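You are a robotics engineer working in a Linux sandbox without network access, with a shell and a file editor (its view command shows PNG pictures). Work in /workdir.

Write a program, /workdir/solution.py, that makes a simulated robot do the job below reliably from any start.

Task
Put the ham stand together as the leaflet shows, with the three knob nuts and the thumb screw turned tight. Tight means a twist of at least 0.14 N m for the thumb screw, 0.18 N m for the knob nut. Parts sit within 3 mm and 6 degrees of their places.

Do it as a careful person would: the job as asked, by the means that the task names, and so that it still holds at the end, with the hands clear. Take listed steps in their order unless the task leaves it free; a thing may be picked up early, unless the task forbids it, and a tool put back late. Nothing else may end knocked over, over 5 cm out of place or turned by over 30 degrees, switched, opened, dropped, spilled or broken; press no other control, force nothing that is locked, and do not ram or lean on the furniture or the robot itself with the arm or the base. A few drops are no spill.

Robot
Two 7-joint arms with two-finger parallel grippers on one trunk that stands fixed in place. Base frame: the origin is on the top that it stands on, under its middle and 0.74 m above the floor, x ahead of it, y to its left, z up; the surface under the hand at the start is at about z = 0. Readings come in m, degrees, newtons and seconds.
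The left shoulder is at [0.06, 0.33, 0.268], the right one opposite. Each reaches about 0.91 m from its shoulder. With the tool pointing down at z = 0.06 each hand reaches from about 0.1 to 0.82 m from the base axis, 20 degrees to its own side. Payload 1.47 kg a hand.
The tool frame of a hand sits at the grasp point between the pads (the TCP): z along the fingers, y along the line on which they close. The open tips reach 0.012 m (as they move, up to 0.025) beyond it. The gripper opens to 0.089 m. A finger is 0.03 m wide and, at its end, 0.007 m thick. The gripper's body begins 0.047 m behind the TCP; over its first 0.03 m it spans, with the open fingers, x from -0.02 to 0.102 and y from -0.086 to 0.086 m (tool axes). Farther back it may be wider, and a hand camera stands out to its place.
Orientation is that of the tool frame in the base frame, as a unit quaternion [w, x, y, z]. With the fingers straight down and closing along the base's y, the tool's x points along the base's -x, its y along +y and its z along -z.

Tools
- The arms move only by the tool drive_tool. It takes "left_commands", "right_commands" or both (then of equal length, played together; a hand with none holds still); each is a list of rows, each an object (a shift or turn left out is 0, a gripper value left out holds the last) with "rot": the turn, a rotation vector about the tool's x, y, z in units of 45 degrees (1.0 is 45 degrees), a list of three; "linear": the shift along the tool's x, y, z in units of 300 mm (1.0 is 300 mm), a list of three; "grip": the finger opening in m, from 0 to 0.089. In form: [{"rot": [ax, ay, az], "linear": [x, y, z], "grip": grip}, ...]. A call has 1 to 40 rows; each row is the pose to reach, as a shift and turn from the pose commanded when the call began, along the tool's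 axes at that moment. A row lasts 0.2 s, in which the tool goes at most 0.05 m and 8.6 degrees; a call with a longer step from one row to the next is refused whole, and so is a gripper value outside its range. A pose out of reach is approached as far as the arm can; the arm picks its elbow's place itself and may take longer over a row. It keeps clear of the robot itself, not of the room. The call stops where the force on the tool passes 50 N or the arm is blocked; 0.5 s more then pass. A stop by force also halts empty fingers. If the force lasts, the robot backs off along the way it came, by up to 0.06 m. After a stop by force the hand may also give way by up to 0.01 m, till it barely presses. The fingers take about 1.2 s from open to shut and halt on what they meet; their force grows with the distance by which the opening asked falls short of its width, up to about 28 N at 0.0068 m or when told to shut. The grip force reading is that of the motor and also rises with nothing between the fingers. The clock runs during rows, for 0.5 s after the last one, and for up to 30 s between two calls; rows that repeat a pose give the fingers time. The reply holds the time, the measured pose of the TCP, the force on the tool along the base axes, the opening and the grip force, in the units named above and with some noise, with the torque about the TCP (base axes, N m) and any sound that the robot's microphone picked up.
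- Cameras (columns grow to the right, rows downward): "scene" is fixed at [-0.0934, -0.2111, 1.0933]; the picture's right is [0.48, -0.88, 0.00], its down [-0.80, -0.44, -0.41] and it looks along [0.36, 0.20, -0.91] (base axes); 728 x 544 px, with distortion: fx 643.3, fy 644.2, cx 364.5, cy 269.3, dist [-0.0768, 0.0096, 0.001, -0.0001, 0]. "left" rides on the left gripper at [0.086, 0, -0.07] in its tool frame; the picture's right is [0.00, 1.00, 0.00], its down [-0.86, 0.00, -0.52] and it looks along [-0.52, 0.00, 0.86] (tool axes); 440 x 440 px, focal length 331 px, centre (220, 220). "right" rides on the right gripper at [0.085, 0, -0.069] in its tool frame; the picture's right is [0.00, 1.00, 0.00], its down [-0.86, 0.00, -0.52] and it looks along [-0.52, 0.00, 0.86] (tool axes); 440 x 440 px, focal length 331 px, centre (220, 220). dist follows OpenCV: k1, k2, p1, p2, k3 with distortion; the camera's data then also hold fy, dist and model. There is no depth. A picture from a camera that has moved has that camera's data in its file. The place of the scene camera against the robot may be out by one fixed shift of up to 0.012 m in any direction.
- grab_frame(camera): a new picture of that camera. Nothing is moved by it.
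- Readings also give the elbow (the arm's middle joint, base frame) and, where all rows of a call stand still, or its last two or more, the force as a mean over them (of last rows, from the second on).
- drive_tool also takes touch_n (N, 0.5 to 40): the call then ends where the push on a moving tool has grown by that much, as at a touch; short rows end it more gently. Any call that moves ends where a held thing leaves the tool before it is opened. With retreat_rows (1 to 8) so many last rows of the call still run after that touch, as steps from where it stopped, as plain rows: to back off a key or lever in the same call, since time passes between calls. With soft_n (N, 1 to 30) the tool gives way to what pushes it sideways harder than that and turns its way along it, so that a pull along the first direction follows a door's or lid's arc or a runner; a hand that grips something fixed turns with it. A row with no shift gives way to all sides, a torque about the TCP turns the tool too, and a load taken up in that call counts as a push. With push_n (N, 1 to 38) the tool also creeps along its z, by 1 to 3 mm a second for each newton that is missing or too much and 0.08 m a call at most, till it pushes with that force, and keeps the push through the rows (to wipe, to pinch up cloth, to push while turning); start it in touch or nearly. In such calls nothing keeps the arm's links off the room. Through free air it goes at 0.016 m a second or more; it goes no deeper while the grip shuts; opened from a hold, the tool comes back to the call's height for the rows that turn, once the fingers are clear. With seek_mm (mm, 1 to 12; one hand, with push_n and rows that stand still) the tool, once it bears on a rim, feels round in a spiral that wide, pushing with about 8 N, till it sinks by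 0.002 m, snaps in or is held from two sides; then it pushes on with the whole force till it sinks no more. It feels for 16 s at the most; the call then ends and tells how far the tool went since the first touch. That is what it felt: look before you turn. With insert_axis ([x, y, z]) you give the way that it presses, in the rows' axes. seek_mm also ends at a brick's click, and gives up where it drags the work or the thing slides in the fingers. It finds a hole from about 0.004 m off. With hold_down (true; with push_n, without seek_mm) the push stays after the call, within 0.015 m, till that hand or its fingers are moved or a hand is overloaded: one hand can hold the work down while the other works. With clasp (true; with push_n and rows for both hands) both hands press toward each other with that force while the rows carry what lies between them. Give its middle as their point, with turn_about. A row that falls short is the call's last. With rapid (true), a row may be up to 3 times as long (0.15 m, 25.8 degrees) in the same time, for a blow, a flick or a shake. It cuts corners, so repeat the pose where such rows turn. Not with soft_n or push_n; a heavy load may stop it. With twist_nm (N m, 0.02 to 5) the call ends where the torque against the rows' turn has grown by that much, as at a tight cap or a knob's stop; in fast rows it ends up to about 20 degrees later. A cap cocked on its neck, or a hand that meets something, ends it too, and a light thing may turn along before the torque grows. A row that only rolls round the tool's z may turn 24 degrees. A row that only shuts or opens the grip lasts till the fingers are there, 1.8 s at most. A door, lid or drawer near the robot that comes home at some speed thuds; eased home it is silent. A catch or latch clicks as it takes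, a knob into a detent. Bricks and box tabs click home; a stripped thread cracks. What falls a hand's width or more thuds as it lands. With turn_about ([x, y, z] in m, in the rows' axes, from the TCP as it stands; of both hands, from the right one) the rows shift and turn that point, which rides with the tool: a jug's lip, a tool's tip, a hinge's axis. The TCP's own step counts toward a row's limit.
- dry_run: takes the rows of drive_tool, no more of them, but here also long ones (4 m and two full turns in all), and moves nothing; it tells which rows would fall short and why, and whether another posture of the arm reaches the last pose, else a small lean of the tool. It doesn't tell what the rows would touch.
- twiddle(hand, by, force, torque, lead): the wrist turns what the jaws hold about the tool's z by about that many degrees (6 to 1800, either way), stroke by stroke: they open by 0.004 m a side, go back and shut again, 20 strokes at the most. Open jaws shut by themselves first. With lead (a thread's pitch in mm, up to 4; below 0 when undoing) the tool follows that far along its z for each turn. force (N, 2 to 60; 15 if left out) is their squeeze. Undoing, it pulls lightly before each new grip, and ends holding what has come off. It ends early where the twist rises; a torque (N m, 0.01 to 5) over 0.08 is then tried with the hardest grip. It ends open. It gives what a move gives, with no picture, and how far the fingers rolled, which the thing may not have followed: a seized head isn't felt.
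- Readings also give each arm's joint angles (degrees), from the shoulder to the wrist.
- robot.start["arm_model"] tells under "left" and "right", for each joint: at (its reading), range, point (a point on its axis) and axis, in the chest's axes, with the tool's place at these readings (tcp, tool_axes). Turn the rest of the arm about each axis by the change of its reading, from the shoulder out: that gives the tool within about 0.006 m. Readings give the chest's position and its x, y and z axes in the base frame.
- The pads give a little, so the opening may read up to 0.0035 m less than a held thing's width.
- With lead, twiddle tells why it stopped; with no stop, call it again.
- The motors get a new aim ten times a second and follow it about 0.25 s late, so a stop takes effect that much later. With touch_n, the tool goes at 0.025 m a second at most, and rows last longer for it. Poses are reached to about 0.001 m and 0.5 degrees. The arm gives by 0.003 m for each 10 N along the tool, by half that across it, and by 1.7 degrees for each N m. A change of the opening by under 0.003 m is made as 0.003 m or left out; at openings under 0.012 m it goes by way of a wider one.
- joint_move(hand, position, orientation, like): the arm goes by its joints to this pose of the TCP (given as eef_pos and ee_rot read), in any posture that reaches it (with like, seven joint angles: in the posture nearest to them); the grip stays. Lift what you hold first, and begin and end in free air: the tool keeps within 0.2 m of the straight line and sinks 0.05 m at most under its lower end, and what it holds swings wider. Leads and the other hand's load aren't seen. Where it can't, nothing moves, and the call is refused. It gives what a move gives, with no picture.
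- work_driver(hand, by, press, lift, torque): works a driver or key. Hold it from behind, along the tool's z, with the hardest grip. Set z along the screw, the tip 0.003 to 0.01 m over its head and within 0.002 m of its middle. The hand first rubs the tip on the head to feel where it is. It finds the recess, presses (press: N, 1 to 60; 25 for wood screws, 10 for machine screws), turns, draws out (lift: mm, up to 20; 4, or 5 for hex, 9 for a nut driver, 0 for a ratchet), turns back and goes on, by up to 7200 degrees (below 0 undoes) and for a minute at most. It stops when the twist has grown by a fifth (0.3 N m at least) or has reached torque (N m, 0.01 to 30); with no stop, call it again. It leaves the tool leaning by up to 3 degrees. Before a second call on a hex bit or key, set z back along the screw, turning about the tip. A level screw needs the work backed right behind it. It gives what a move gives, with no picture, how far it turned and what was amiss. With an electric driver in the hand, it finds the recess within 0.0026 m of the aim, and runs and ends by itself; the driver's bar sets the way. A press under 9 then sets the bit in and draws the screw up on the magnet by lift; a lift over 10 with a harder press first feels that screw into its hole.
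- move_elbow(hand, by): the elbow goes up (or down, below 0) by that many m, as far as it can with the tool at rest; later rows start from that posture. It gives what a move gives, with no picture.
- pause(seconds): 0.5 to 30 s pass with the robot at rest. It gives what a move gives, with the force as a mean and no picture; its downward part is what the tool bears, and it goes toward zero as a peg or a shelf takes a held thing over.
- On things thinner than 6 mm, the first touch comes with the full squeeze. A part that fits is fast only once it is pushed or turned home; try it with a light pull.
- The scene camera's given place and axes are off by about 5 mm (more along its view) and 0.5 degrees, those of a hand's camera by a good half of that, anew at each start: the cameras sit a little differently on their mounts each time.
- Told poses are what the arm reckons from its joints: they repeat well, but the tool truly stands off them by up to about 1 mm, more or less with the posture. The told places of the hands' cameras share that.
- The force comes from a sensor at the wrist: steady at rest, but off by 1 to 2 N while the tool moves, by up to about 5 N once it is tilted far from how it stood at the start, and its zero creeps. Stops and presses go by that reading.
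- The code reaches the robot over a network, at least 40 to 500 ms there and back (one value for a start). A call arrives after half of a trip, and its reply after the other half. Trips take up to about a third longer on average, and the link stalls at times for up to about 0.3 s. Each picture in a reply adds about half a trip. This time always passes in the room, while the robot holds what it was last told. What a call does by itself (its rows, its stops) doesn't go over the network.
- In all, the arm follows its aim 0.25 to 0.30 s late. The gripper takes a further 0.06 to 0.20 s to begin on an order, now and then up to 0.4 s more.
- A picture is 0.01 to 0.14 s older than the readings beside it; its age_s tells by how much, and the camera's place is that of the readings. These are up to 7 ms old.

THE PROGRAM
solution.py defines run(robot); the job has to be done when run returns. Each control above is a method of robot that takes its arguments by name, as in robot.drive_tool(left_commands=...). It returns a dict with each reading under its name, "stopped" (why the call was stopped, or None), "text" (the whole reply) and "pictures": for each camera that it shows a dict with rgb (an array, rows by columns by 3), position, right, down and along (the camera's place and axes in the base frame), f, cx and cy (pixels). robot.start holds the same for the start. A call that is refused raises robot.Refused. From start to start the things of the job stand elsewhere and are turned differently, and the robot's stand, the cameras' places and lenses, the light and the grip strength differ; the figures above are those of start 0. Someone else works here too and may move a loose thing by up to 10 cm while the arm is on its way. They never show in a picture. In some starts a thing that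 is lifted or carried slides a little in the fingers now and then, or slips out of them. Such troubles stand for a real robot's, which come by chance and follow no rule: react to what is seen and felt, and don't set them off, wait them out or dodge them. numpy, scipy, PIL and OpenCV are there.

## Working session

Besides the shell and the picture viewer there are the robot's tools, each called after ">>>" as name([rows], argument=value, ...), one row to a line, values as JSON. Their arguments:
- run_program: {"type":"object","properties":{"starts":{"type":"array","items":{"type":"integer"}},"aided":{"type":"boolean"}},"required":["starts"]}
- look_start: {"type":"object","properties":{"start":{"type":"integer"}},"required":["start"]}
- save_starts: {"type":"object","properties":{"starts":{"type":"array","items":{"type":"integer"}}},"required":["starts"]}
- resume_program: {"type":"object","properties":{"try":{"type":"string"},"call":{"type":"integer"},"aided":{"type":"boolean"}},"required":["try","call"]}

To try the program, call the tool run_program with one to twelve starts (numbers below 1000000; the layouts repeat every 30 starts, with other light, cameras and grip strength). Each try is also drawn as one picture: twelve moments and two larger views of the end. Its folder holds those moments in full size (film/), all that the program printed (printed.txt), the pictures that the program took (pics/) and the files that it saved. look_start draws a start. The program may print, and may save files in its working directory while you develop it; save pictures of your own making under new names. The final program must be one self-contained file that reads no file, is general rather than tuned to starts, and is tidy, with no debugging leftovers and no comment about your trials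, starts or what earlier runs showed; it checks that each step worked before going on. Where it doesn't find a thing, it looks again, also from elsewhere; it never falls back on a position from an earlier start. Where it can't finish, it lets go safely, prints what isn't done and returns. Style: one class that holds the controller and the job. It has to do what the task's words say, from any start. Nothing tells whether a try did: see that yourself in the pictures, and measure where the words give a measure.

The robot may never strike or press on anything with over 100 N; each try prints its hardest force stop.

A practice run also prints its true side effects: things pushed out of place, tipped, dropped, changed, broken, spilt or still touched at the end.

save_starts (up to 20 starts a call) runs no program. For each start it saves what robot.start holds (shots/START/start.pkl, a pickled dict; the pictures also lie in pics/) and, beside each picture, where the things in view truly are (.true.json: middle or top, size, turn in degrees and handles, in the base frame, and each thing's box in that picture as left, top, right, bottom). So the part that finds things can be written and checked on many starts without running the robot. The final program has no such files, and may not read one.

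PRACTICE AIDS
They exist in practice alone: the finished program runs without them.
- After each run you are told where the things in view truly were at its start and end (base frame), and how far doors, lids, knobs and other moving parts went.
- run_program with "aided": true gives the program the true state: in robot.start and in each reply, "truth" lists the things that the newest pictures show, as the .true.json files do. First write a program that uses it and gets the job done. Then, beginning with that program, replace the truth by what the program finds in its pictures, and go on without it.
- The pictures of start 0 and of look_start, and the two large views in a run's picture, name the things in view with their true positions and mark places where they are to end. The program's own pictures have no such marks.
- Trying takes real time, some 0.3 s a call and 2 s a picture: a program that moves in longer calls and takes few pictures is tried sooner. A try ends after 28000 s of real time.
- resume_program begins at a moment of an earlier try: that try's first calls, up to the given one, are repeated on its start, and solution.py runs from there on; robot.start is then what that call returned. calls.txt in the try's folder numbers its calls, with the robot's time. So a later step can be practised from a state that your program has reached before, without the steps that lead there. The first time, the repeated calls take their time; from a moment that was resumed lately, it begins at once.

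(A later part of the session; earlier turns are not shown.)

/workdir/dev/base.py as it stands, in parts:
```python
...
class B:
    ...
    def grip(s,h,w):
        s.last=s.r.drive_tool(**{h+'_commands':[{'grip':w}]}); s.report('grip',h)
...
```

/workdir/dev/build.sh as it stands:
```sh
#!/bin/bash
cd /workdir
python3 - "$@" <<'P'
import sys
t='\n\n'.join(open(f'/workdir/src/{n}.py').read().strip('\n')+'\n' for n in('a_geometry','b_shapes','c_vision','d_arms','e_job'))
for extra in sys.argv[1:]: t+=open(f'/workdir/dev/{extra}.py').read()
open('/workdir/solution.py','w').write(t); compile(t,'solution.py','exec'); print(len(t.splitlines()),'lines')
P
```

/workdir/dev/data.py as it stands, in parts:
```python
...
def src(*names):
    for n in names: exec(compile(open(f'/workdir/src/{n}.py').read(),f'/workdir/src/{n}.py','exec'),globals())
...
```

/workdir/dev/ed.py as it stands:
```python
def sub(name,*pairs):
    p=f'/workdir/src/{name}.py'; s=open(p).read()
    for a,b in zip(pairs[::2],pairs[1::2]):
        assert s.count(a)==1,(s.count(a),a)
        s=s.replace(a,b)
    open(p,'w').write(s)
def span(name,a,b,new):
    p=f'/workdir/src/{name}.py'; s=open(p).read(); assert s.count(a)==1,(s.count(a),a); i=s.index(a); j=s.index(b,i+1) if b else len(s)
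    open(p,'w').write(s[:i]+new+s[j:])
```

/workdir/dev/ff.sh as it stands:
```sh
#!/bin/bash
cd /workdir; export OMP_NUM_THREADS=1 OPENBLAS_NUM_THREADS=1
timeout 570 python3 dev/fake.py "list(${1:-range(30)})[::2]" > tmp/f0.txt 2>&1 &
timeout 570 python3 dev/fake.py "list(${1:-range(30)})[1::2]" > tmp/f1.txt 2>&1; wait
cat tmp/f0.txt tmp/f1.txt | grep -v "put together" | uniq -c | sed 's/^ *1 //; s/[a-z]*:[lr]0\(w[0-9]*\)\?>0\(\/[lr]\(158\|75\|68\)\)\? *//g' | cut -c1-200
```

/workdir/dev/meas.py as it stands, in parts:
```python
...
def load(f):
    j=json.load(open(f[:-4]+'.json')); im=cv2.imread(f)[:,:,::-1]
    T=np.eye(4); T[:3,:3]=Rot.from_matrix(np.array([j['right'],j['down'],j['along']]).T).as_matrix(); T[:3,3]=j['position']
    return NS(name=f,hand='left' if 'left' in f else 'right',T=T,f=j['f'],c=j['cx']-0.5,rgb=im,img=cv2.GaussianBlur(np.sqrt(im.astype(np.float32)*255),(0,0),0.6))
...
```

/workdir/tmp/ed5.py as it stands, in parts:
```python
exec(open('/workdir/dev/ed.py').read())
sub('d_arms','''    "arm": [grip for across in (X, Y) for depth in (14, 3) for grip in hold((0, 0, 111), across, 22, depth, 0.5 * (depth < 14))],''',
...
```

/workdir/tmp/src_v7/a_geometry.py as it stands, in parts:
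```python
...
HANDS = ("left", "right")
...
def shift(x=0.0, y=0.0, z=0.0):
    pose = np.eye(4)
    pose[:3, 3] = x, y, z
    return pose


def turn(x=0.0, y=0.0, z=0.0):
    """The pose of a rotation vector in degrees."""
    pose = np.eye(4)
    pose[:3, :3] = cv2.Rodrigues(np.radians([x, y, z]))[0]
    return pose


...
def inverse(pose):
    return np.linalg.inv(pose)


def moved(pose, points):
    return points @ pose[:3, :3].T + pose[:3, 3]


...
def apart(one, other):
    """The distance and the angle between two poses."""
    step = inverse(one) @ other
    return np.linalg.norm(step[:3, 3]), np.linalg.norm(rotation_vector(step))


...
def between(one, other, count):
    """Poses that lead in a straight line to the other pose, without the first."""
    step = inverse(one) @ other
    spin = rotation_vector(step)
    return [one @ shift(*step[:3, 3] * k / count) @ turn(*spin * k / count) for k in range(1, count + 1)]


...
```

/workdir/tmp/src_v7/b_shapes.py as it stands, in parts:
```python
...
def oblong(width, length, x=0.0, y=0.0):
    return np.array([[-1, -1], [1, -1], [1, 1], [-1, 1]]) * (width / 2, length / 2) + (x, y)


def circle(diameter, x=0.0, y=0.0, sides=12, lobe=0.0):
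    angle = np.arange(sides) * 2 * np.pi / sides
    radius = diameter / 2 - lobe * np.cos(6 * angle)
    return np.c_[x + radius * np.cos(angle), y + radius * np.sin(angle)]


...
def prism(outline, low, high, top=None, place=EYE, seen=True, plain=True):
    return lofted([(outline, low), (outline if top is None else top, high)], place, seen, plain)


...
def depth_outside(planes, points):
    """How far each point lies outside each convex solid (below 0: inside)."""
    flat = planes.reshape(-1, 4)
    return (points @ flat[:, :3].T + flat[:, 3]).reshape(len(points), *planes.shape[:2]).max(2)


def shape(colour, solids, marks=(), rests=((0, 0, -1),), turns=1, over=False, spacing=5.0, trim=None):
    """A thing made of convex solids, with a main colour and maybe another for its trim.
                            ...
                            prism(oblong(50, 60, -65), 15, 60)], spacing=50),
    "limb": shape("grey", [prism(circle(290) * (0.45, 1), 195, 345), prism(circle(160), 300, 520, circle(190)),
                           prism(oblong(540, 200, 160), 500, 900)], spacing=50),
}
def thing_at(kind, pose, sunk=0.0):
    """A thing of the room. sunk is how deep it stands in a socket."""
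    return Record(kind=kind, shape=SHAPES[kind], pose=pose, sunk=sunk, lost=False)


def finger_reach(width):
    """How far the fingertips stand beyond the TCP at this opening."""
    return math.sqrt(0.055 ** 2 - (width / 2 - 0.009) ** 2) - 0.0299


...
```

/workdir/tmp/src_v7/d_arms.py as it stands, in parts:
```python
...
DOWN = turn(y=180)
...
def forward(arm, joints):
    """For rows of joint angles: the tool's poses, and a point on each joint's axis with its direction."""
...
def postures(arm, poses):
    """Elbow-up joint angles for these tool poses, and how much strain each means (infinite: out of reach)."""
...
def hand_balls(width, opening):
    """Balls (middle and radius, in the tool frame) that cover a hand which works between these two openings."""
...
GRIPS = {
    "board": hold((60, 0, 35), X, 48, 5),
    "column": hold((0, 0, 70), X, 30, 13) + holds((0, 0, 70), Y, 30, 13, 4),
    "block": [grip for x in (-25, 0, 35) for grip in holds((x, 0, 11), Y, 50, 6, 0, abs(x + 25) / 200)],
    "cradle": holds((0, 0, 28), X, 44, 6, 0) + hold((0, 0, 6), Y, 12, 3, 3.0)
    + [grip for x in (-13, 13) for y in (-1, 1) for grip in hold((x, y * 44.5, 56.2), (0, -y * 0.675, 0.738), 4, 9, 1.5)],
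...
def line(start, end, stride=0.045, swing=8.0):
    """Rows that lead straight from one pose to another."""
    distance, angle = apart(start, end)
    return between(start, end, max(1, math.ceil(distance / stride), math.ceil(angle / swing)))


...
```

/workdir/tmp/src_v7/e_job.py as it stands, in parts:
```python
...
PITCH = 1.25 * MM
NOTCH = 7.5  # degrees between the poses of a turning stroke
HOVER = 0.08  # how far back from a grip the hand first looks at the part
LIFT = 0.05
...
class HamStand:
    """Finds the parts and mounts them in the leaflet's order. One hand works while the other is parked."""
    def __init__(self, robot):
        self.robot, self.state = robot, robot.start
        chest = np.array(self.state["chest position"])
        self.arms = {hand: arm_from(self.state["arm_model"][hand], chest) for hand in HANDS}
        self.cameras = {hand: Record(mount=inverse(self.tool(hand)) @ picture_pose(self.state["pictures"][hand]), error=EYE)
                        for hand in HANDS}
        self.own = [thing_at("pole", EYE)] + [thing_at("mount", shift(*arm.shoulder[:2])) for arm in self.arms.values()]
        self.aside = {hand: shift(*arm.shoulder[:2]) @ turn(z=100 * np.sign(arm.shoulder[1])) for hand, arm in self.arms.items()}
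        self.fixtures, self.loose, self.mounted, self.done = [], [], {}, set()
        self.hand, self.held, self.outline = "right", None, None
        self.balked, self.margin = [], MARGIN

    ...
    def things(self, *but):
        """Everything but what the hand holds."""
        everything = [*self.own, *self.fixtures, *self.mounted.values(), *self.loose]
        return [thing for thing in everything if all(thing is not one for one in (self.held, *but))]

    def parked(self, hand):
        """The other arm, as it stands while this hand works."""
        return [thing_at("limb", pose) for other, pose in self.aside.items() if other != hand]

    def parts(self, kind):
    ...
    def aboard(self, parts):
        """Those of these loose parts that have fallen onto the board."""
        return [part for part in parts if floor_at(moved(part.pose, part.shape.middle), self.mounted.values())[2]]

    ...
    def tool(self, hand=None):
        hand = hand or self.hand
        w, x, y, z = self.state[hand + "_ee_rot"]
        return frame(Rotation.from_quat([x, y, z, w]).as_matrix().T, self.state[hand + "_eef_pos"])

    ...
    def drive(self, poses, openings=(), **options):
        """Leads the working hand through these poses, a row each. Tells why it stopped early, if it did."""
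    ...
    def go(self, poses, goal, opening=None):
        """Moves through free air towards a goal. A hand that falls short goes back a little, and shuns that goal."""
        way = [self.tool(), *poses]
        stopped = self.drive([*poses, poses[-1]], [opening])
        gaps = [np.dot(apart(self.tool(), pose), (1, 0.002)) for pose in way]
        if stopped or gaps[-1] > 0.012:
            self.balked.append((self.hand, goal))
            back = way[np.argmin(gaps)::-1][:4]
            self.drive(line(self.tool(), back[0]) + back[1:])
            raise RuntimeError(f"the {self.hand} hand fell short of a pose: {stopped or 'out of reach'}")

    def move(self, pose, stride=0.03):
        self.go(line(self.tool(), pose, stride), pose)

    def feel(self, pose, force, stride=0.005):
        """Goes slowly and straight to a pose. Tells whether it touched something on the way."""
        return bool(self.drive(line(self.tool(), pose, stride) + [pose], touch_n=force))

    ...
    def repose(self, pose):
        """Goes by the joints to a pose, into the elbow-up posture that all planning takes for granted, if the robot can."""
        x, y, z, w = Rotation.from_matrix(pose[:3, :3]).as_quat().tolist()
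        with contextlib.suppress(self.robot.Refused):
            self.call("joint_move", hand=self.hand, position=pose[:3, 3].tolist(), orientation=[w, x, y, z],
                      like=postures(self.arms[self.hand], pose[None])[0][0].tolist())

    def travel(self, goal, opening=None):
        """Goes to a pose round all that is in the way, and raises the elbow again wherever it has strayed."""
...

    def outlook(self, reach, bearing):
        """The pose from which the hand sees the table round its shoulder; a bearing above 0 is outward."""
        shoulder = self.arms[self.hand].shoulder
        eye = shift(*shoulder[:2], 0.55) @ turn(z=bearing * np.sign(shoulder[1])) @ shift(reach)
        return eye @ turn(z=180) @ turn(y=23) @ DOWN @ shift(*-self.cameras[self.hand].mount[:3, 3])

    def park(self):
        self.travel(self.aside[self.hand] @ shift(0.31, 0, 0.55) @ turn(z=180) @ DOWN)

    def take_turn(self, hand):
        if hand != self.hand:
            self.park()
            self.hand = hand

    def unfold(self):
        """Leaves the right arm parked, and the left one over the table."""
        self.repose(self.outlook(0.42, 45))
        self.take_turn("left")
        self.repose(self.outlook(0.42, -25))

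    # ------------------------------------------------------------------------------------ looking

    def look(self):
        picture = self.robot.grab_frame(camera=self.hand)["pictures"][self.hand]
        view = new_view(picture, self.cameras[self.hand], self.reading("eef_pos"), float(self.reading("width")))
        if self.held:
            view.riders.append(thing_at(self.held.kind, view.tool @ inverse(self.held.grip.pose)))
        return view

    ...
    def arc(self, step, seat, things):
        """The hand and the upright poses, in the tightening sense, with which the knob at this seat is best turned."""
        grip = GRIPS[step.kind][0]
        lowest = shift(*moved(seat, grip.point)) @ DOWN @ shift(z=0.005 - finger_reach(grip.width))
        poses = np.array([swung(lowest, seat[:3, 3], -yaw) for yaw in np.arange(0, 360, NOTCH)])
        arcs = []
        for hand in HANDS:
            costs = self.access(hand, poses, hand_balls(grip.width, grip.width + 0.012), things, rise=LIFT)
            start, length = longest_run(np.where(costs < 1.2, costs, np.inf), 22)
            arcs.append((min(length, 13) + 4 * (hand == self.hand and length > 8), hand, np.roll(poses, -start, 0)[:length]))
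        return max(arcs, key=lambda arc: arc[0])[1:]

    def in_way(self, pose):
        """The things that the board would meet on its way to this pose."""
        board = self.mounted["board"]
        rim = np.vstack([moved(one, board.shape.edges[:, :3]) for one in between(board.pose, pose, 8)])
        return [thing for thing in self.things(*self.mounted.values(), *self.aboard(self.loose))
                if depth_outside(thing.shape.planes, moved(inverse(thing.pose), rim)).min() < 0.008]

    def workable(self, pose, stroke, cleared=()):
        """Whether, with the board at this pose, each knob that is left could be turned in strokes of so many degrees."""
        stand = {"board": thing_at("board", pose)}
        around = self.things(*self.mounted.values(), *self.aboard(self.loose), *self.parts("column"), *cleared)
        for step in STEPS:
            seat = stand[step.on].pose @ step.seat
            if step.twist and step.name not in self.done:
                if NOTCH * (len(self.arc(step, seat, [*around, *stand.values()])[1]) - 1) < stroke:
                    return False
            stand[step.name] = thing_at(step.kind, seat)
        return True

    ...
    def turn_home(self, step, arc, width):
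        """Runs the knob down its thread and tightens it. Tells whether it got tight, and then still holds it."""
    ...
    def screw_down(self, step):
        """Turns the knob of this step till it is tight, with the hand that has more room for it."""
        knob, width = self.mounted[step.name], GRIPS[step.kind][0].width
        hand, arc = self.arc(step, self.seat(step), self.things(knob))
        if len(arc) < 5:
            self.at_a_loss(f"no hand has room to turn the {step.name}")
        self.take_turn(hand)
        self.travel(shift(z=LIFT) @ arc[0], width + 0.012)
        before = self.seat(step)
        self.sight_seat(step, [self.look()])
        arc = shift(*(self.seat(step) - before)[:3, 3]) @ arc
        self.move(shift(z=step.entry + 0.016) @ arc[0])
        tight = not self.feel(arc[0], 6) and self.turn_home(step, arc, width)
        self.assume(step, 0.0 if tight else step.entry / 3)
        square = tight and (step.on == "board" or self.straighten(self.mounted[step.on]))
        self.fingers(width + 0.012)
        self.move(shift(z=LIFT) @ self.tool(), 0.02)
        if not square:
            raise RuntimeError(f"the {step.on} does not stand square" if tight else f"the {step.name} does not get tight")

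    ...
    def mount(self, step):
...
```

View /workdir/tmp/p28.png

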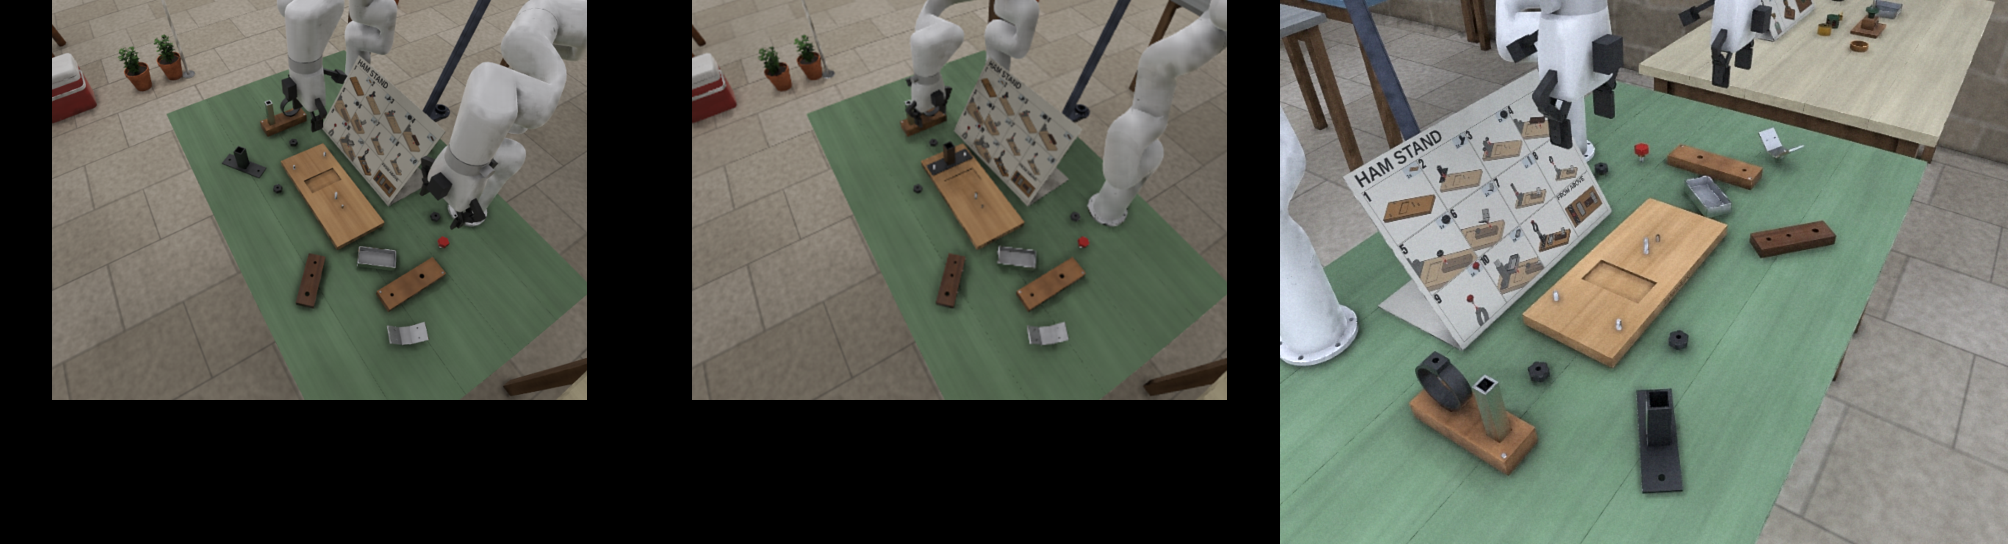

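```bash
cd /workdir && cat > dev/lm3.py <<'E'
exec(open('/workdir/dev/data.py').read()); src('a_geometry','b_shapes','c_vision','d_arms','e_job')
class R: pass
r=R(); r.start=pickle.load(open(f'/workdir/shots/0/start.pkl','rb')); j=HamStand(r); a=j.arms['left']; print(a.limits.tolist())
A=shift(*a.shoulder[:2])@turn(z=140)
for rr in (.31,.33,.35,.37):
  for z in (.55,.58,.60,.62,.63):
    P=A@shift(rr,0,z)@turn(z=180)@DOWN
    q,c=postures(a,P[None]); pts=moved(inverse(A),forward(a,q)[1][0])
    print(rr,z,q[0].round(0),c.round(2),np.round(pts[[2,3,5]][:,[0,2]]*1000).tolist())
E
OMP_NUM_THREADS=1 python3 dev/lm3.py
```

```text
[[-175.0, 175.0], [-116.0, 118.0], [-175.0, 175.0], [-3.0, 181.0], [-175.0, 175.0], [-95.0, 178.0], [-175.0, 175.0]]
0.31 0.55 [-140.  -16.    0.   77.   -0.  119.    0.] [0.17] [[-80.0, 550.0], [-29.0, 564.0], [234.0, 797.0]]
0.31 0.58 [-140.  -10.    0.   65.   -0.  125.    0.] [0.29] [[-53.0, 556.0], [-1.0, 566.0], [234.0, 827.0]]
0.31 0.6 [-140.   -5.    0.   55.   -0.  131.    0.] [0.53] [[-27.0, 560.0], [25.0, 565.0], [234.0, 847.0]]
0.31 0.62 [-140.    3.    0.   39.   -0.  139.    0.] [1.13] [[14.0, 561.0], [66.0, 558.0], [234.0, 867.0]]
0.31 0.63 [-140.    9.    0.   26.   -0.  144.    0.] [inf] [[46.0, 558.0], [97.0, 549.0], [232.0, 874.0]]
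0.33 0.55 [-140.  -12.    0.   74.   -0.  118.    0.] [0.2] [[-62.0, 555.0], [-10.0, 566.0], [254.0, 797.0]]
0.33 0.58 [-140.   -6.    0.   61.   -0.  125.    0.] [0.37] [[-32.0, 559.0], [20.0, 565.0], [254.0, 827.0]]
0.33 0.6 [-140.   -1.    0.   49.   -0.  132.    0.] [0.72] [[-3.0, 561.0], [49.0, 562.0], [254.0, 847.0]]
0.33 0.62 [-140.   13.    0.   23.   -0.  144.    0.] [inf] [[65.0, 554.0], [116.0, 542.0], [253.0, 866.0]]
0.33 0.63 [-140.   22.    0.    6.   -0.  152.    0.] [inf] [[108.0, 540.0], [157.0, 521.0], [246.0, 861.0]]
0.35 0.55 [-140.   -8.    0.   70.   -0.  118.    0.] [0.23] [[-42.0, 558.0], [10.0, 566.0], [274.0, 797.0]]
0.35 0.58 [-140.   -2.    0.   56.   -0.  126.    0.] [0.49] [[-10.0, 561.0], [43.0, 563.0], [274.0, 827.0]]
0.35 0.6 [-140.    5.    0.   42.   -0.  133.    0.] [1.02] [[26.0, 560.0], [78.0, 555.0], [274.0, 847.0]]
0.35 0.62 [-140.   17.    0.   18.   -0.  145.    0.] [inf] [[87.0, 548.0], [137.0, 533.0], [270.0, 858.0]]
0.35 0.63 [-140.   20.    0.   11.   -0.  148.    0.] [inf] [[102.0, 543.0], [151.0, 525.0], [264.0, 857.0]]
0.37 0.55 [-140.   -4.    0.   65.   -0.  119.    0.] [0.29] [[-21.0, 560.0], [31.0, 564.0], [294.0, 797.0]]
0.37 0.58 [-140.    3.    0.   50.   -0.  127.    0.] [0.7] [[16.0, 561.0], [68.0, 558.0], [294.0, 827.0]]
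0.37 0.6 [-140.   17.    0.   23.   -0.  140.    0.] [inf] [[84.0, 549.0], [134.0, 534.0], [294.0, 847.0]]
0.37 0.62 [-140.   23.    0.   10.   -0.  147.    0.] [inf] [[114.0, 538.0], [162.0, 518.0], [283.0, 847.0]]
0.37 0.63 [-140.   23.    0.   10.   -0.  147.    0.] [inf] [[113.0, 538.0], [161.0, 518.0], [279.0, 849.0]]
```

```bash
cd /workdir && cat > dev/lm3.py <<'E'
exec(open('/workdir/dev/data.py').read()); src('a_geometry','b_shapes','c_vision','d_arms','e_job')
class R: pass
r=R(); r.start=pickle.load(open(f'/workdir/shots/0/start.pkl','rb')); j=HamStand(r); a=j.arms['left']; print(a.limits.tolist())
A=shift(*a.shoulder[:2])@turn(z=140)
for tilt in (20,30,40):
 for rr in (.22,.25,.28,.31):
  for z in (.50,.53,.56):
    P=A@shift(rr,0,z)@turn(y=tilt)@turn(z=180)@DOWN
    q,c=postures(a,P[None]); pts=moved(inverse(A),forward(a,q)[1][0]); b=hand_balls(.089,.089); cc=moved(inverse(A)@P,b[:,:3])
    if q[0,1]>0: print(tilt,rr,z,q[0].round(0),c.round(2),np.round(pts[[2,3,5]][:,[0,2]]*1000).tolist(),'extent %.3f'%(np.hypot(*cc[:,:2].T)+b[:,3]).max())
E
OMP_NUM_THREADS=1 python3 dev/lm3.py
```

```text
[[-175.0, 175.0], [-116.0, 118.0], [-175.0, 175.0], [-3.0, 181.0], [-175.0, 175.0], [-95.0, 178.0], [-175.0, 175.0]]
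20 0.28 0.56 [-140.    0.    0.   55.    0.  144.    0.] [0.51] [[1.0, 561.0], [54.0, 561.0], [293.0, 818.0]] extent 0.418
20 0.31 0.53 [-140.    1.    0.   62.   -0.  138.    0.] [0.35] [[3.0, 561.0], [55.0, 561.0], [323.0, 788.0]] extent 0.448
20 0.31 0.56 [-140.    9.    0.   44.    0.  147.    0.] [0.91] [[44.0, 558.0], [96.0, 550.0], [323.0, 818.0]] extent 0.448
30 0.25 0.56 [-140.    2.    0.   54.    0.  153.    0.] [0.59] [[11.0, 561.0], [64.0, 559.0], [308.0, 812.0]] extent 0.427
30 0.28 0.53 [-140.    3.    0.   60.    0.  147.    0.] [0.38] [[14.0, 561.0], [67.0, 558.0], [338.0, 782.0]] extent 0.457
30 0.28 0.56 [-140.   11.    0.   42.    0.  157.    0.] [1.12] [[58.0, 555.0], [109.0, 545.0], [338.0, 812.0]] extent 0.457
30 0.31 0.5 [-140.    5.    0.   64.   -0.  141.    0.] [0.31] [[24.0, 560.0], [76.0, 556.0], [368.0, 752.0]] extent 0.487
30 0.31 0.53 [-140.   11.    0.   50.    0.  149.    0.] [0.7] [[56.0, 556.0], [108.0, 546.0], [368.0, 782.0]] extent 0.487
30 0.31 0.56 [-140.   22.    0.   26.    0.  162.    0.] [inf] [[110.0, 540.0], [159.0, 520.0], [363.0, 805.0]] extent 0.487
40 0.22 0.56 [-140.    2.    0.   58.    0.  160.    0.] [0.68] [[11.0, 561.0], [63.0, 559.0], [320.0, 798.0]] extent 0.433
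40 0.25 0.53 [-140.    3.    0.   63.    0.  154.    0.] [0.4] [[17.0, 561.0], [69.0, 558.0], [350.0, 768.0]] extent 0.463
40 0.25 0.56 [-140.   11.    0.   47.    0.  163.    0.] [1.17] [[53.0, 556.0], [105.0, 547.0], [350.0, 798.0]] extent 0.463
40 0.28 0.5 [-140.    6.    0.   66.    0.  149.    0.] [0.28] [[29.0, 560.0], [81.0, 555.0], [380.0, 738.0]] extent 0.493
40 0.28 0.53 [-140.   11.    0.   52.    0.  157.    0.] [0.74] [[57.0, 555.0], [109.0, 545.0], [380.0, 768.0]] extent 0.493
40 0.28 0.56 [-140.   23.    0.   27.    0.  169.    0.] [inf] [[115.0, 538.0], [163.0, 517.0], [378.0, 795.0]] extent 0.493
40 0.31 0.5 [-140.   14.    0.   55.    0.  151.    0.] [0.54] [[69.0, 553.0], [120.0, 541.0], [410.0, 738.0]] extent 0.523
40 0.31 0.53 [-140.   24.    0.   32.    0.  164.    0.] [inf] [[120.0, 535.0], [168.0, 514.0], [410.0, 768.0]] extent 0.523
40 0.31 0.56 [-140.   30.    0.   19.    0.  171.    0.] [inf] [[145.0, 523.0], [191.0, 497.0], [397.0, 781.0]] extent 0.523
```

```bash
cd /workdir && sed -n 240,256p runs/023_start198/dbg.txt | cut -c1-330; sed -n 174,178p runs/023_start198/calls.txt | cut -c1-400; grep -h "REFUSED" runs/0[12]*/dbg.txt | cut -c1-200 | sed 's/^[0-9]* //' | sort | uniq -c
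```

```text
!! TROUBLE the first knob nut does not get tight
== STEP first knob nut after call 168
169 455s drive travel<vantage r 12  [293.6, 169.7, 180.3] y-20.0 F [-0.1, 0.0, 0.0] T [0.0, -0.01, 0.0] w 0.0889 0.1 j [18, 3, 102]  
170 pic right
171 460s drive travel<vantage r 17  [211.0, 162.3, 182.2] y104.2 F [0.1, 0.4, 0.1] T [-0.06, 0.01, 0.0] w 0.0889 0.2 j [12, 21, 111]  
172 464s drive travel<vantage r 16  [139.5, 143.7, 181.3] y-140.3 F [0.1, 0.5, 0.2] T [-0.07, 0.01, 0.0] w 0.0889 0.1 j [6, 35, 119]  
173 465s joint travel<vantage r 0  [140.0, 143.1, 181.4] y-139.8 F [-0.4, 0.7, 0.1] T [-0.1, -0.06, 0.0] w 0.0889 0.0 j [5, 4, 119]  
174 pic right
   fit 32 board  0.77/0.76 L2050 [-0.0, -0.3, -0.2] 0.1d err [-0.5, 0.2, -0.7] yaw1 tilt 0/0
   fit 33 nut  0.75/0.78 L479 [-0.1, 0.0, -4.1] 10.2d err [-0.7, -0.8, 0.2] yaw-4 tilt 1/0
   misfit first knob nut [-0.0, -0.1, -0.1] -24.3 True
175 471s drive travel<screw_down r 16  [167.3, 147.6, 279.6] y130.5 F [-0.3, 0.3, 0.0] T [-0.05, -0.05, 0.0] w 0.043 0.1 j [2, 6, 106]  
176 drive_tool REFUSED row 1 steps farther than a row can; nothing moved
== STEP first knob nut after call 176
177 473s drive travel<vantage r 11  [167.1, 147.6, 279.7] y130.6 F [-0.3, 0.4, 0.1] T [-0.06, -0.04, -0.01] w 0.0889 0.1 j [2, 6, 106]  {'right hand out of reach, approached as far as the arm can': 'row 1 (row 1: the arm would meet the other arm; short by 0.008 m and 8.0 degrees)'}
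178 474s drive travel<vantage r 1  [167.1, 147.6, 279.7] y130.6 F [-0.2, 0.4, 0.0] T [-0.06, -0.04, 0.0] w 0.0889 0.1 j [2, 6, 106]  
!! TROUBLE the right hand fell short of a pose: out of reach
174 465.4 s grab_frame
175 470.8 s drive_tool
176 472.7 s drive_tool
177 473.6 s drive_tool
178 477.9 s drive_tool
      3 drive_tool REFUSED row 1 steps farther than a row can; nothing moved
      5 joint_move REFUSED it found no way there; nothing moved
```

```bash
cd /workdir && grep -n "feel<screw_down" runs/023_*/dbg.txt runs/022_*/dbg.txt runs/020_*/dbg.txt | grep stopped | cut -c1-260; grep -n "def knuckle" -B8 -A22 src/*.py | cut -c1-170
```

```text
runs/023_start196/dbg.txt:147:89 187s drive feel<screw_down l 7 {'touch_n': 6} [250.0, -146.7, 64.4] y44.7 F [-0.2, 0.6, 1.5] T [-0.02, -0.01, 0.01] w 0.0426 0.1 j [22, 1, 118] stopped in row 7 (left hand): the force on the tool changed by as much as was asked
runs/023_start198/dbg.txt:237:166 450s drive feel<screw_down r 7 {'touch_n': 6} [208.8, 201.3, 63.8] y44.9 F [-0.8, 0.2, 0.6] T [0.01, -0.09, 0.03] w 0.043 0.0 j [28, 11, 108] stopped in row 7 (right hand): the force on the tool changed by as much as was asked
runs/023_start202/dbg.txt:185:121 295s drive feel<screw_down l 7 {'touch_n': 6} [173.1, -67.6, 64.3] y30.4 F [0.1, 0.3, 1.1] T [-0.01, -0.01, 0.02] w 0.0433 0.0 j [6, 19, 141] stopped in row 7 (left hand): the force on the tool changed by as much as was asked;
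runs/023_start202/dbg.txt:203:133 320s drive feel<screw_down l 7 {'touch_n': 6} [172.2, -67.7, 64.0] y30.0 F [0.0, 0.2, 0.2] T [-0.02, -0.01, 0.01] w 0.0433 0.0 j [6, 14, 140] stopped in row 7 (left hand): the force on the tool changed by as much as was asked;
runs/023_start202/dbg.txt:221:145 344s drive feel<screw_down l 7 {'touch_n': 6} [172.7, -67.5, 63.9] y30.3 F [0.2, 0.7, 1.1] T [-0.03, 0.0, 0.05] w 0.0429 0.1 j [6, 11, 140] stopped in row 7 (left hand): the force on the tool changed by as much as was asked; t
runs/023_start202/dbg.txt:239:157 369s drive feel<screw_down l 7 {'touch_n': 6} [172.1, -67.8, 63.9] y30.0 F [-0.4, 0.7, 0.9] T [-0.07, -0.1, 0.04] w 0.0433 0.0 j [7, 29, 140] stopped in row 7 (left hand): the force on the tool changed by as much as was asked;
runs/023_start202/dbg.txt:257:169 394s drive feel<screw_down l 7 {'touch_n': 6} [171.9, -67.7, 64.2] y30.3 F [-0.6, 1.4, 1.1] T [-0.11, -0.1, 0.05] w 0.0426 0.1 j [7, 23, 140] stopped in row 7 (left hand): the force on the tool changed by as much as was asked;
runs/023_start202/dbg.txt:275:181 419s drive feel<screw_down l 7 {'touch_n': 6} [173.1, -67.3, 63.9] y30.1 F [-0.5, 0.7, 0.5] T [-0.05, -0.11, 0.04] w 0.0433 0.2 j [6, 18, 140] stopped in row 7 (left hand): the force on the tool changed by as much as was asked
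runs/023_start206/dbg.txt:185:121 310s drive feel<screw_down r 7 {'touch_n': 6} [154.4, 78.5, 64.0] y22.1 F [0.6, -0.7, 0.4] T [0.02, 0.06, -0.02] w 0.0423 0.1 j [7, 16, 139] stopped in row 7 (right hand): the force on the tool changed by as much as was asked;
runs/023_start206/dbg.txt:203:133 332s drive feel<screw_down r 7 {'touch_n': 6} [154.3, 79.5, 64.3] y22.8 F [0.0, -0.9, 0.9] T [0.04, -0.01, -0.02] w 0.0423 0.0 j [7, 12, 139] stopped in row 7 (right hand): the force on the tool changed by as much as was asked
runs/023_start208/dbg.txt:234:161 354s drive feel<screw_down r 7 {'touch_n': 6} [352.6, -84.6, 64.2] y37.3 F [-0.5, 0.1, 0.3] T [-0.01, -0.05, 0.0] w 0.0428 0.0 j [1, 10, 147] stopped in row 7 (right hand): the force on the tool changed by as much as was asked
runs/023_start208/dbg.txt:250:171 372s drive feel<screw_down r 7 {'touch_n': 6} [351.6, -84.4, 64.4] y37.6 F [-0.4, 0.1, 0.6] T [-0.03, -0.03, 0.0] w 0.0432 0.1 j [1, 6, 147] stopped in row 7 (right hand): the force on the tool changed by as much as was asked;
runs/023_start208/dbg.txt:266:181 390s drive feel<screw_down r 7 {'touch_n': 6} [351.9, -84.8, 64.2] y37.4 F [0.5, 0.7, 0.6] T [-0.07, -0.01, 0.04] w 0.0432 0.2 j [1, 2, 147] stopped in row 7 (right hand): the force on the tool changed by as much as was asked;
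runs/023_start208/dbg.txt:282:191 407s drive feel<screw_down r 7 {'touch_n': 6} [351.7, -84.5, 64.5] y37.8 F [0.6, 0.3, 0.0] T [-0.05, 0.02, 0.0] w 0.0428 0.0 j [1, 0, 147] stopped in row 7 (right hand): the force on the tool changed by as much as was asked; t
runs/023_start208/dbg.txt:298:201 425s drive feel<screw_down r 7 {'touch_n': 6} [351.7, -84.0, 64.3] y37.6 F [-0.6, -0.3, 0.8] T [0.01, -0.04, -0.02] w 0.0432 0.1 j [1, -2, 147] stopped in row 7 (right hand): the force on the tool changed by as much as was ask
runs/023_start208/dbg.txt:314:211 443s drive feel<screw_down r 7 {'touch_n': 6} [351.7, -84.1, 64.3] y37.4 F [0.9, 0.4, 0.3] T [-0.04, 0.05, 0.02] w 0.0428 0.0 j [1, -6, 147] stopped in row 7 (right hand): the force on the tool changed by as much as was asked;
runs/023_start208/dbg.txt:330:221 460s drive feel<screw_down r 7 {'touch_n': 6} [351.2, -84.3, 64.3] y37.6 F [0.6, 0.6, 0.0] T [-0.07, 0.01, 0.02] w 0.0428 0.2 j [1, -9, 147] stopped in row 7 (right hand): the force on the tool changed by as much as was asked;
runs/023_start208/dbg.txt:346:231 478s drive feel<screw_down r 7 {'touch_n': 6} [351.6, -83.4, 64.6] y37.8 F [0.8, 0.5, 0.4] T [-0.03, 0.02, 0.03] w 0.0428 0.0 j [1, -12, 147] stopped in row 7 (right hand): the force on the tool changed by as much as was asked
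src/b_shapes.py-175-    return Record(kind=kind, shape=SHAPES[kind], pose=pose, sunk=sunk, lost=False)
src/b_shapes.py-176-
src/b_shapes.py-177-
src/b_shapes.py-178-def finger_reach(width):
src/b_shapes.py-179-    """How far the fingertips stand beyond the TCP at this opening."""
src/b_shapes.py-180-    return math.sqrt(0.055 ** 2 - (width / 2 - 0.009) ** 2) - 0.0299
src/b_shapes.py-181-
src/b_shapes.py-182-
src/b_shapes.py:183:def knuckle(width):
src/b_shapes.py-184-    """Where the outer knuckle's elbow is, as the tool's y and z."""
src/b_shapes.py-185-    return np.interp(width, (0, 0.031, 0.089), (0.045, 0.056, 0.077)), np.interp(width, (0, 0.031, 0.089), (-0.04, -0.046, -0.069))
src/b_shapes.py-186-
src/b_shapes.py-187-
src/b_shapes.py-188-@functools.lru_cache(maxsize=64)
src/b_shapes.py-189-def finger_shape(width):
src/b_shapes.py-190-    """Both fingers in the tool frame, with the edges that the hand's own camera sees against the room."""
src/b_shapes.py-191-    inner, tip = width / 2 / MM, finger_reach(width) / MM
src/b_shapes.py-192-    outline = np.array([[(-14, -0.2, -33), (-14, -0.2, -6)], [(-10, -0.2, -1.75), (9, -0.2, -1.75)],
src/b_shapes.py-193-                        [(14.3, 2.8, -0.7), (14.3, 5.6, -0.7)], [(15, 7.7, -16), (15, 7.7, -4)]]) + (0, inner, tip)
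src/b_shapes.py-194-    seen = unit(np.array([1.0, 0.0, -1.0]))
src/b_shapes.py-195-    solids = []
src/b_shapes.py-196-    for side in (EYE, turn(z=180)):
src/b_shapes.py-197-        solids += [prism(oblong(28, 7.6, 0, inner + 3.7), tip - 39, tip - 1.6, place=side, seen=False),
src/b_shapes.py-198-                   prism(oblong(30, 16, 0, inner + 9), tip - 48, tip - 5, oblong(18, 10, 0, inner + 6), side, seen=False),
src/b_shapes.py-199-                   prism(oblong(30, 5.5, 0, inner + 4.9), tip - 39, tip - 0.7, place=side, seen=False),
src/b_shapes.py-200-                   prism(oblong(34, 50, 0, knuckle(width)[0] / MM - 15), tip - 72, tip - 41, oblong(32, 17, 0, inner + 10.5),
src/b_shapes.py-201-                         side, seen=False)]
src/b_shapes.py-202-    return shape("black", solids, [(*line * (MM, side * MM, MM), seen, seen) for line in outline for side in (1, -1)], spacing=1.5)
```

```bash
cd /workdir && cat > tmp/e.py <<'E'
exec(open('/workdir/dev/ed.py').read())
sub('e_job',
'''        self.aside = {hand: shift(*arm.shoulder[:2]) @ turn(z=100 * np.sign(arm.shoulder[1])) for hand, arm in self.arms.items()}
''','',
'''        return [thing_at("limb", pose) for other, pose in self.aside.items() if other != hand]
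''','''        return [thing_at("limb", self.facing(other, PARKED)) for other in HANDS if other != hand]
''',
'''    def parked(self, hand):''','''    def facing(self, hand, bearing):
        """The frame on the table under a hand's shoulder, turned outward by this bearing."""
        shoulder = self.arms[hand].shoulder
        return shift(*shoulder[:2]) @ turn(z=bearing * np.sign(shoulder[1]))

    def parked(self, hand):''',
'''NOTCH = 7.5 ''','''TUCKED, PARKED = 75, 140  # the bearings at which an arm folds up, and at which it waits
NOTCH = 7.5 ''',
'''        way = [self.tool(), *poses]
        stopped = self.drive([*poses, poses[-1]], [opening])
''','''        way = [self.tool(), *line(self.tool(), poses[0]), *poses[1:]]
        stopped = self.drive([*way[1:], way[-1]], [opening])
''',
'''            back = way[np.argmin(gaps)::-1][:4]
''','''            back = way[max(np.argmin(gaps) - 1, 0)::-1][:3]
''',
'''DOWN @ shift(z=0.005 - finger_reach(grip.width))''','''DOWN @ shift(z=0.0025 - finger_reach(grip.width))''',
'''        tight = not self.feel(arc[0], 6) and self.turn_home(step, arc, width)
''','''        if self.feel(arc[0], 6) and apart(self.tool(), arc[0])[0] > 0.003:
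            self.balked.append((hand, arc[0]))
            self.move(shift(z=LIFT) @ arc[0])
            raise RuntimeError(f"the fingers do not get down round the {step.name}")
        tight = self.turn_home(step, arc, width)
''')
span('e_job','    def outlook(self, reach, bearing):','    # ------------------------------------------------------------------------------------ looking','''    def outlook(self, reach, bearing):
        """The pose from which the hand sees the table round its shoulder."""
        eye = self.facing(self.hand, bearing) @ shift(reach, 0, 0.55) @ turn(z=180) @ turn(y=23) @ DOWN
        return eye @ shift(*-self.cameras[self.hand].mount[:3, 3])

    def fold(self, bearing):
        """Brings the arm into a posture that reaches out little, so that it meets nothing beside the table."""
        self.travel(self.facing(self.hand, bearing) @ shift(0.3, 0, 0.555) @ turn(y=20) @ turn(z=180) @ DOWN)

    def park(self):
        self.fold(TUCKED)
        self.fold(PARKED)

    def take_turn(self, hand):
        if hand != self.hand:
            self.park()
            self.hand = hand
            self.fold(TUCKED)

    def unfold(self):
        """Leaves the right arm parked, and the left one over the table."""
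        self.repose(self.outlook(0.42, 45))
        self.park()
        self.hand = "left"
        self.repose(self.outlook(0.42, -25))

''')
sub('b_shapes','''prism(circle(160), 300, 520, circle(190)),
                           prism(oblong(540, 200, 160), 500, 900)]''','''prism(circle(160), 300, 560, circle(180, 35)),
                           prism(oblong(500, 200, 190), 520, 900)]''')
E
python3 tmp/e.py && grep -n "aside" -r src dev/*.py | cut -c1-150; sed -n 60,90p dev/fake.py
```

```text
        s.ev[-1]+=f">{lean(s.seats(step).poses[way]@s.held.grip.pose):.0f}"; super().set_in(step,way); s.note(s.held,s.seats(step).poses[way]); s.held.grip.pose=inverse(s.held.pose)@s.tool()
    def put_down(s,pose): s.ev[-1]+=f">table{math.degrees(math.acos(min(1,pose[2,2]))):.0f}"; super().put_down(pose); 
    def screw_down(s,step):
        hand,arc=s.arc(step,s.seat(step),s.things(s.mounted[step.name])); s.ev[-1]+=f"/{hand[0]}{7.5*(len(arc)-1):.0f}"; s.nst=0; s.mounted[step.name].pose=shift(z=.007)@s.mounted[step.name].pose; super().screw_down(step)
if __name__=='__main__':
    for n in eval(sys.argv[1]):
        if n in (9,17,19,21): continue
        t=time.time(); f=Fake(n); f.work(); print(n,f'{f.t:.0f}s cpu{time.time()-t:.0f}',' '.join(f.ev),flush=True)
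```

```bash
cd /workdir && time dev/ff.sh
```

```text
0 753s cpu10 
2 772s cpu10 cra:r45w4>61 
4 803s cpu11 cra:r45w4>table0 
6 904s cpu17 blo:r0>table0 scr:r0>table0 boa:r0(120,0) col:l15>15 scr:r0>table0 
8 785s cpu11 scr:r48>15/r158 
10 769s cpu11 scr:r15>15/r158 
12 781s cpu13 /r60 scr:l30>30/l158 
14 766s cpu13 boa:r0(30,0) col:l15>15 scr:l15>15/l158 
16 750s cpu11 
18 863s cpu15 blo:r0>table0 dis:r0w56>table0 boa:r0(30,0) col:l15>15 /r60 scr:r15>15/l158 
20 780s cpu11 
22 735s cpu12 
24 744s cpu11 cra:r22w44>30 
26 759s cpu11 nut:r15>15/r158 scr:l15>15/l158 
28 755s cpu11 nut:r15>15/r158 scr:r15>15/r158 
1 778s cpu11 blo:r30>30 nut:l15>15/l158 cra:r15w44>15 
3 789s cpu11 cra:r15w44>15 
      3 cradle block: no grip fits the block
5 786s cpu12 boa:r0(40,0) /l60 blo:l15>15 
7 866s cpu25 col:l30>30 nut:l45>table0 nut:l0>table0 /l60 
11 802s cpu12 col:r15>15 cra:r30w4>table52 cra:r22w44>30 
13 766s cpu12 col:l15>15 /r60 
15 766s cpu12 col:l30>30 scr:l15>15/l158 
23 718s cpu12 col:r30>30 nut:l15>15/l158 cra:r15w44>15 
25 807s cpu13 blo:r0>table0 boa:r0(110,0) col:l15>15 
      3 cradle block: no grip fits the block
27 841s cpu15 nut:r0>table0 boa:r0(70,0) col:l15>15 nut:r30>30/r158 scr:l15>15/l158 
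29 793s cpu12 col:l30>30 /l60 cra:r15w44>15 scr:r30>30/r158 
real	2m58.048s
user	5m20.563s
sys	0m0.334s
```

```bash
cd /workdir && grep -n "def src" -A4 dev/data.py; grep -E "^(5|27) " tmp/f1.txt; grep -n "block" runs/020_start147/dbg.txt runs/022_start155/dbg.txt runs/020_start125/dbg.txt | grep -E "TROUBLE|grasp|STEP" | cut -c1-200; grep -A14 STOCK runs/022_start155/dbg.txt | head -16;  grep -A14 STOCK runs/020_start147/dbg.txt | head -16
```

```text
2:def src(*names):
3-    for n in names: exec(compile(open(f'/workdir/src/{n}.py').read(),f'/workdir/src/{n}.py','exec'),globals())
4-KIND={'ham stand board':'board','column':'column','square arm':'arm','hoop':'hoop','cradle block':'block','swivel cradle':'cradle','drip dish':'dish','knob nut':'nut','thumb screw':'screw','leaflet':'leaflet'}
5-SURVEYS=sorted(glob.glob('/workdir/runs/009_*')+[d for d in glob.glob('/workdir/runs/011_*') if not d.endswith('start0')]+glob.glob('/workdir/runs/012_*'),key=lambda d:int(d.split('start')[1])%30)
6-def survey(d):
5 786s cpu12 boa:r0(40,0) col:l0>0 nut:r0>0/r68 nut:l0>0/l60 blo:l15>15 nut:l0>0/l158 cra:l0w44>0 arm:l0>0 hoo:l0>0 scr:l0>0/l158 dis:r0w2>0
27 841s cpu15 nut:r0>table0 boa:r0(70,0) col:l15>15 nut:r0>0/r75 nut:r0>0/r75 blo:l0>0 nut:r30>30/r158 cra:l0w44>0 arm:l0>0 hoo:l0>0 scr:l15>15/l158 dis:r0w2>0
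runs/020_start147/dbg.txt:45:-- grasp block left lean 0 > 0 w 0.05
runs/020_start147/dbg.txt:230:== STEP cradle block after call 154
runs/020_start147/dbg.txt:231:-- grasp block left lean 0 > 0 w 0.05
runs/020_start147/dbg.txt:254:== STEP cradle block after call 172
runs/022_start155/dbg.txt:294:== STEP cradle block after call 190
runs/022_start155/dbg.txt:295:!! TROUBLE no grip fits the block
runs/022_start155/dbg.txt:296:== STEP cradle block after call 190
runs/022_start155/dbg.txt:297:!! TROUBLE no grip fits the block
runs/022_start155/dbg.txt:298:== STEP cradle block after call 190
runs/022_start155/dbg.txt:299:-- grasp block left lean 15 > 15 w 0.05
runs/022_start155/dbg.txt:317:== STEP cradle block after call 203
runs/022_start155/dbg.txt:341:-- grasp block left lean 16 > 0 w 0.05
runs/022_start155/dbg.txt:410:-- grasp block left lean 0 > 0 w 0.05
runs/022_start155/dbg.txt:422:!! TROUBLE the block slipped out of the fingers
runs/022_start155/dbg.txt:423:== STEP cradle block after call 284
runs/022_start155/dbg.txt:433:-- grasp block left lean 0 > 0 w 0.05
STOCK True cpu 11.5
    leaflet [614.8, 146.4, 0.5] -91 0.75 err [-0.4, 0.4, -1.3] yaw0 tilt 0/0
    tray [270.7, -184.6, 0.0] 0 0.73 
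    rack [255.5, 575.0, 0.0] -0 0.74 
    board [279.1, 218.0, 0.0] -87 0.63 err [0.1, 0.0, 0.0] yaw-0 tilt 0/0
    arm [205.1, 574.8, 3.8] 90 0.90 err [0.2, 0.1, -0.7] yaw0 tilt 0/0
    hoop [290.2, 574.6, 4.5] 90 0.85 err [0.2, -0.0, -1.5] yaw0 tilt 0/0
    column [71.0, 583.8, 0.0] 107 0.87 err [1.0, -0.2, -0.5] yaw1 tilt 0/0
    block [37.4, -160.0, 0.0] -106 0.91 err [0.4, 0.0, 0.0] yaw-0 tilt 0/0
    dish [476.7, -148.5, 0.0] 139 0.90 err [0.7, 0.5, -0.0] yaw0 tilt 0/0
    cradle [344.7, -236.8, 0.0] 60 0.89 err [0.7, 0.2, -0.5] yaw-0 tilt 0/0
    screw [99.4, -42.4, 0.0] 15 0.76 err [0.4, 0.6, 0.0] yaw0 tilt 0/0
    nut [439.6, 55.0, 0.0] 12 0.85 err [0.6, 1.0, -0.5] yaw1 tilt 0/0
    nut [450.3, 219.4, 0.0] 17 0.83 err [0.3, 0.4, -0.5] yaw-1 tilt 0/0
    nut [371.5, 446.4, 0.0] 47 0.82 err [0.5, 0.4, -0.5] yaw3 tilt 0/0
STOCK True cpu 9.9
    leaflet [597.0, 167.8, 0.5] -88 0.74 err [-0.2, -0.2, -1.3] yaw0 tilt 0/0
    tray [270.4, -185.6, 0.0] 0 0.72 
    rack [254.7, 574.8, 0.0] 0 0.82 
    board [245.1, 199.6, 0.0] -90 0.76 err [0.1, -0.4, 0.0] yaw0 tilt 0/0
    arm [204.7, 574.5, 3.7] 90 0.88 err [-0.2, -0.4, -0.8] yaw0 tilt 0/0
    hoop [289.9, 574.4, 4.4] 90 0.83 err [-0.3, -0.3, -1.6] yaw0 tilt 0/0
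    column [417.4, 456.2, 0.0] 97 0.89 err [0.4, 0.2, -0.5] yaw0 tilt 0/0
    block [198.5, -105.0, 0.0] -13 0.87 err [0.5, -1.0, 0.0] yaw0 tilt 0/0
    dish [430.1, 76.6, 0.0] 1 0.91 err [0.1, -0.4, 0.0] yaw-0 tilt 0/0
    cradle [284.1, -256.4, 0.0] 18 0.90 err [0.1, -0.4, -0.5] yaw-0 tilt 0/0
    screw [78.1, -212.0, 0.0] 44 0.77 err [0.1, -0.0, 0.0] yaw-2 tilt 0/0
    nut [456.8, 204.6, 0.0] 40 0.83 err [-0.2, -0.4, -0.5] yaw1 tilt 0/0
    nut [331.8, -63.4, 0.0] 32 0.84 err [0.8, -0.4, -0.5] yaw2 tilt 0/0
    nut [77.3, 235.0, 0.0] 25 0.81 err [0.3, -1.0, -0.5] yaw0 tilt 0/0
```

```bash
cd /workdir && cat > tmp/e.py <<'E'
exec(open('/workdir/dev/ed.py').read())
span('e_job','    def in_way(self, pose):','    def workable(','''    def in_way(self, pose):
        """The things that the board would meet on its way to this pose, and the parts that it would hem in."""
        def gap(thing, *poses):
            rim = np.vstack([moved(one, board.shape.edges[:, :3]) for one in poses])
            return depth_outside(thing.shape.planes, moved(inverse(thing.pose), rim)).min()

        board = self.mounted["board"]
        return [thing for thing in self.things(*self.mounted.values(), *self.aboard(self.loose))
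                if gap(thing, *between(board.pose, pose, 8)) < 0.008
                or (thing.kind in GRIPS and gap(thing, pose) < min(0.028, gap(thing, board.pose) - 0.005))]

''')
E
python3 tmp/e.py && dev/ff.sh "[5,6,14,18,25,27,15,7]"
```

```text
      3 cradle block: no grip fits the block
5 786s cpu13 boa:r0(40,0) /l60 blo:l15>15 
14 766s cpu12 boa:r0(30,0) col:l15>15 scr:l15>15/l158 
25 807s cpu12 blo:r0>table0 boa:r0(110,0) col:l15>15 
15 766s cpu11 col:l30>30 scr:l15>15/l158 
6 934s cpu17 blo:r0>table0 dis:r0w2>table0 scr:r0>table0 boa:r0(120,0) col:l15>15 scr:r0>table0 
18 863s cpu14 blo:r0>table0 dis:r0w56>table0 boa:r0(30,0) col:l15>15 /r60 scr:r15>15/l158 
27 864s cpu12 blo:l0>table0 nut:l0>table0 boa:r0(70,0) col:l15>15 nut:r30>30/r158 scr:l15>15/l158 
7 866s cpu23 col:l30>30 nut:l45>table0 nut:l0>table0 /l60 
```

```bash
cd /workdir && cp -r src tmp/src_v8 && dev/build.sh debug
```

```text
1856 lines
```

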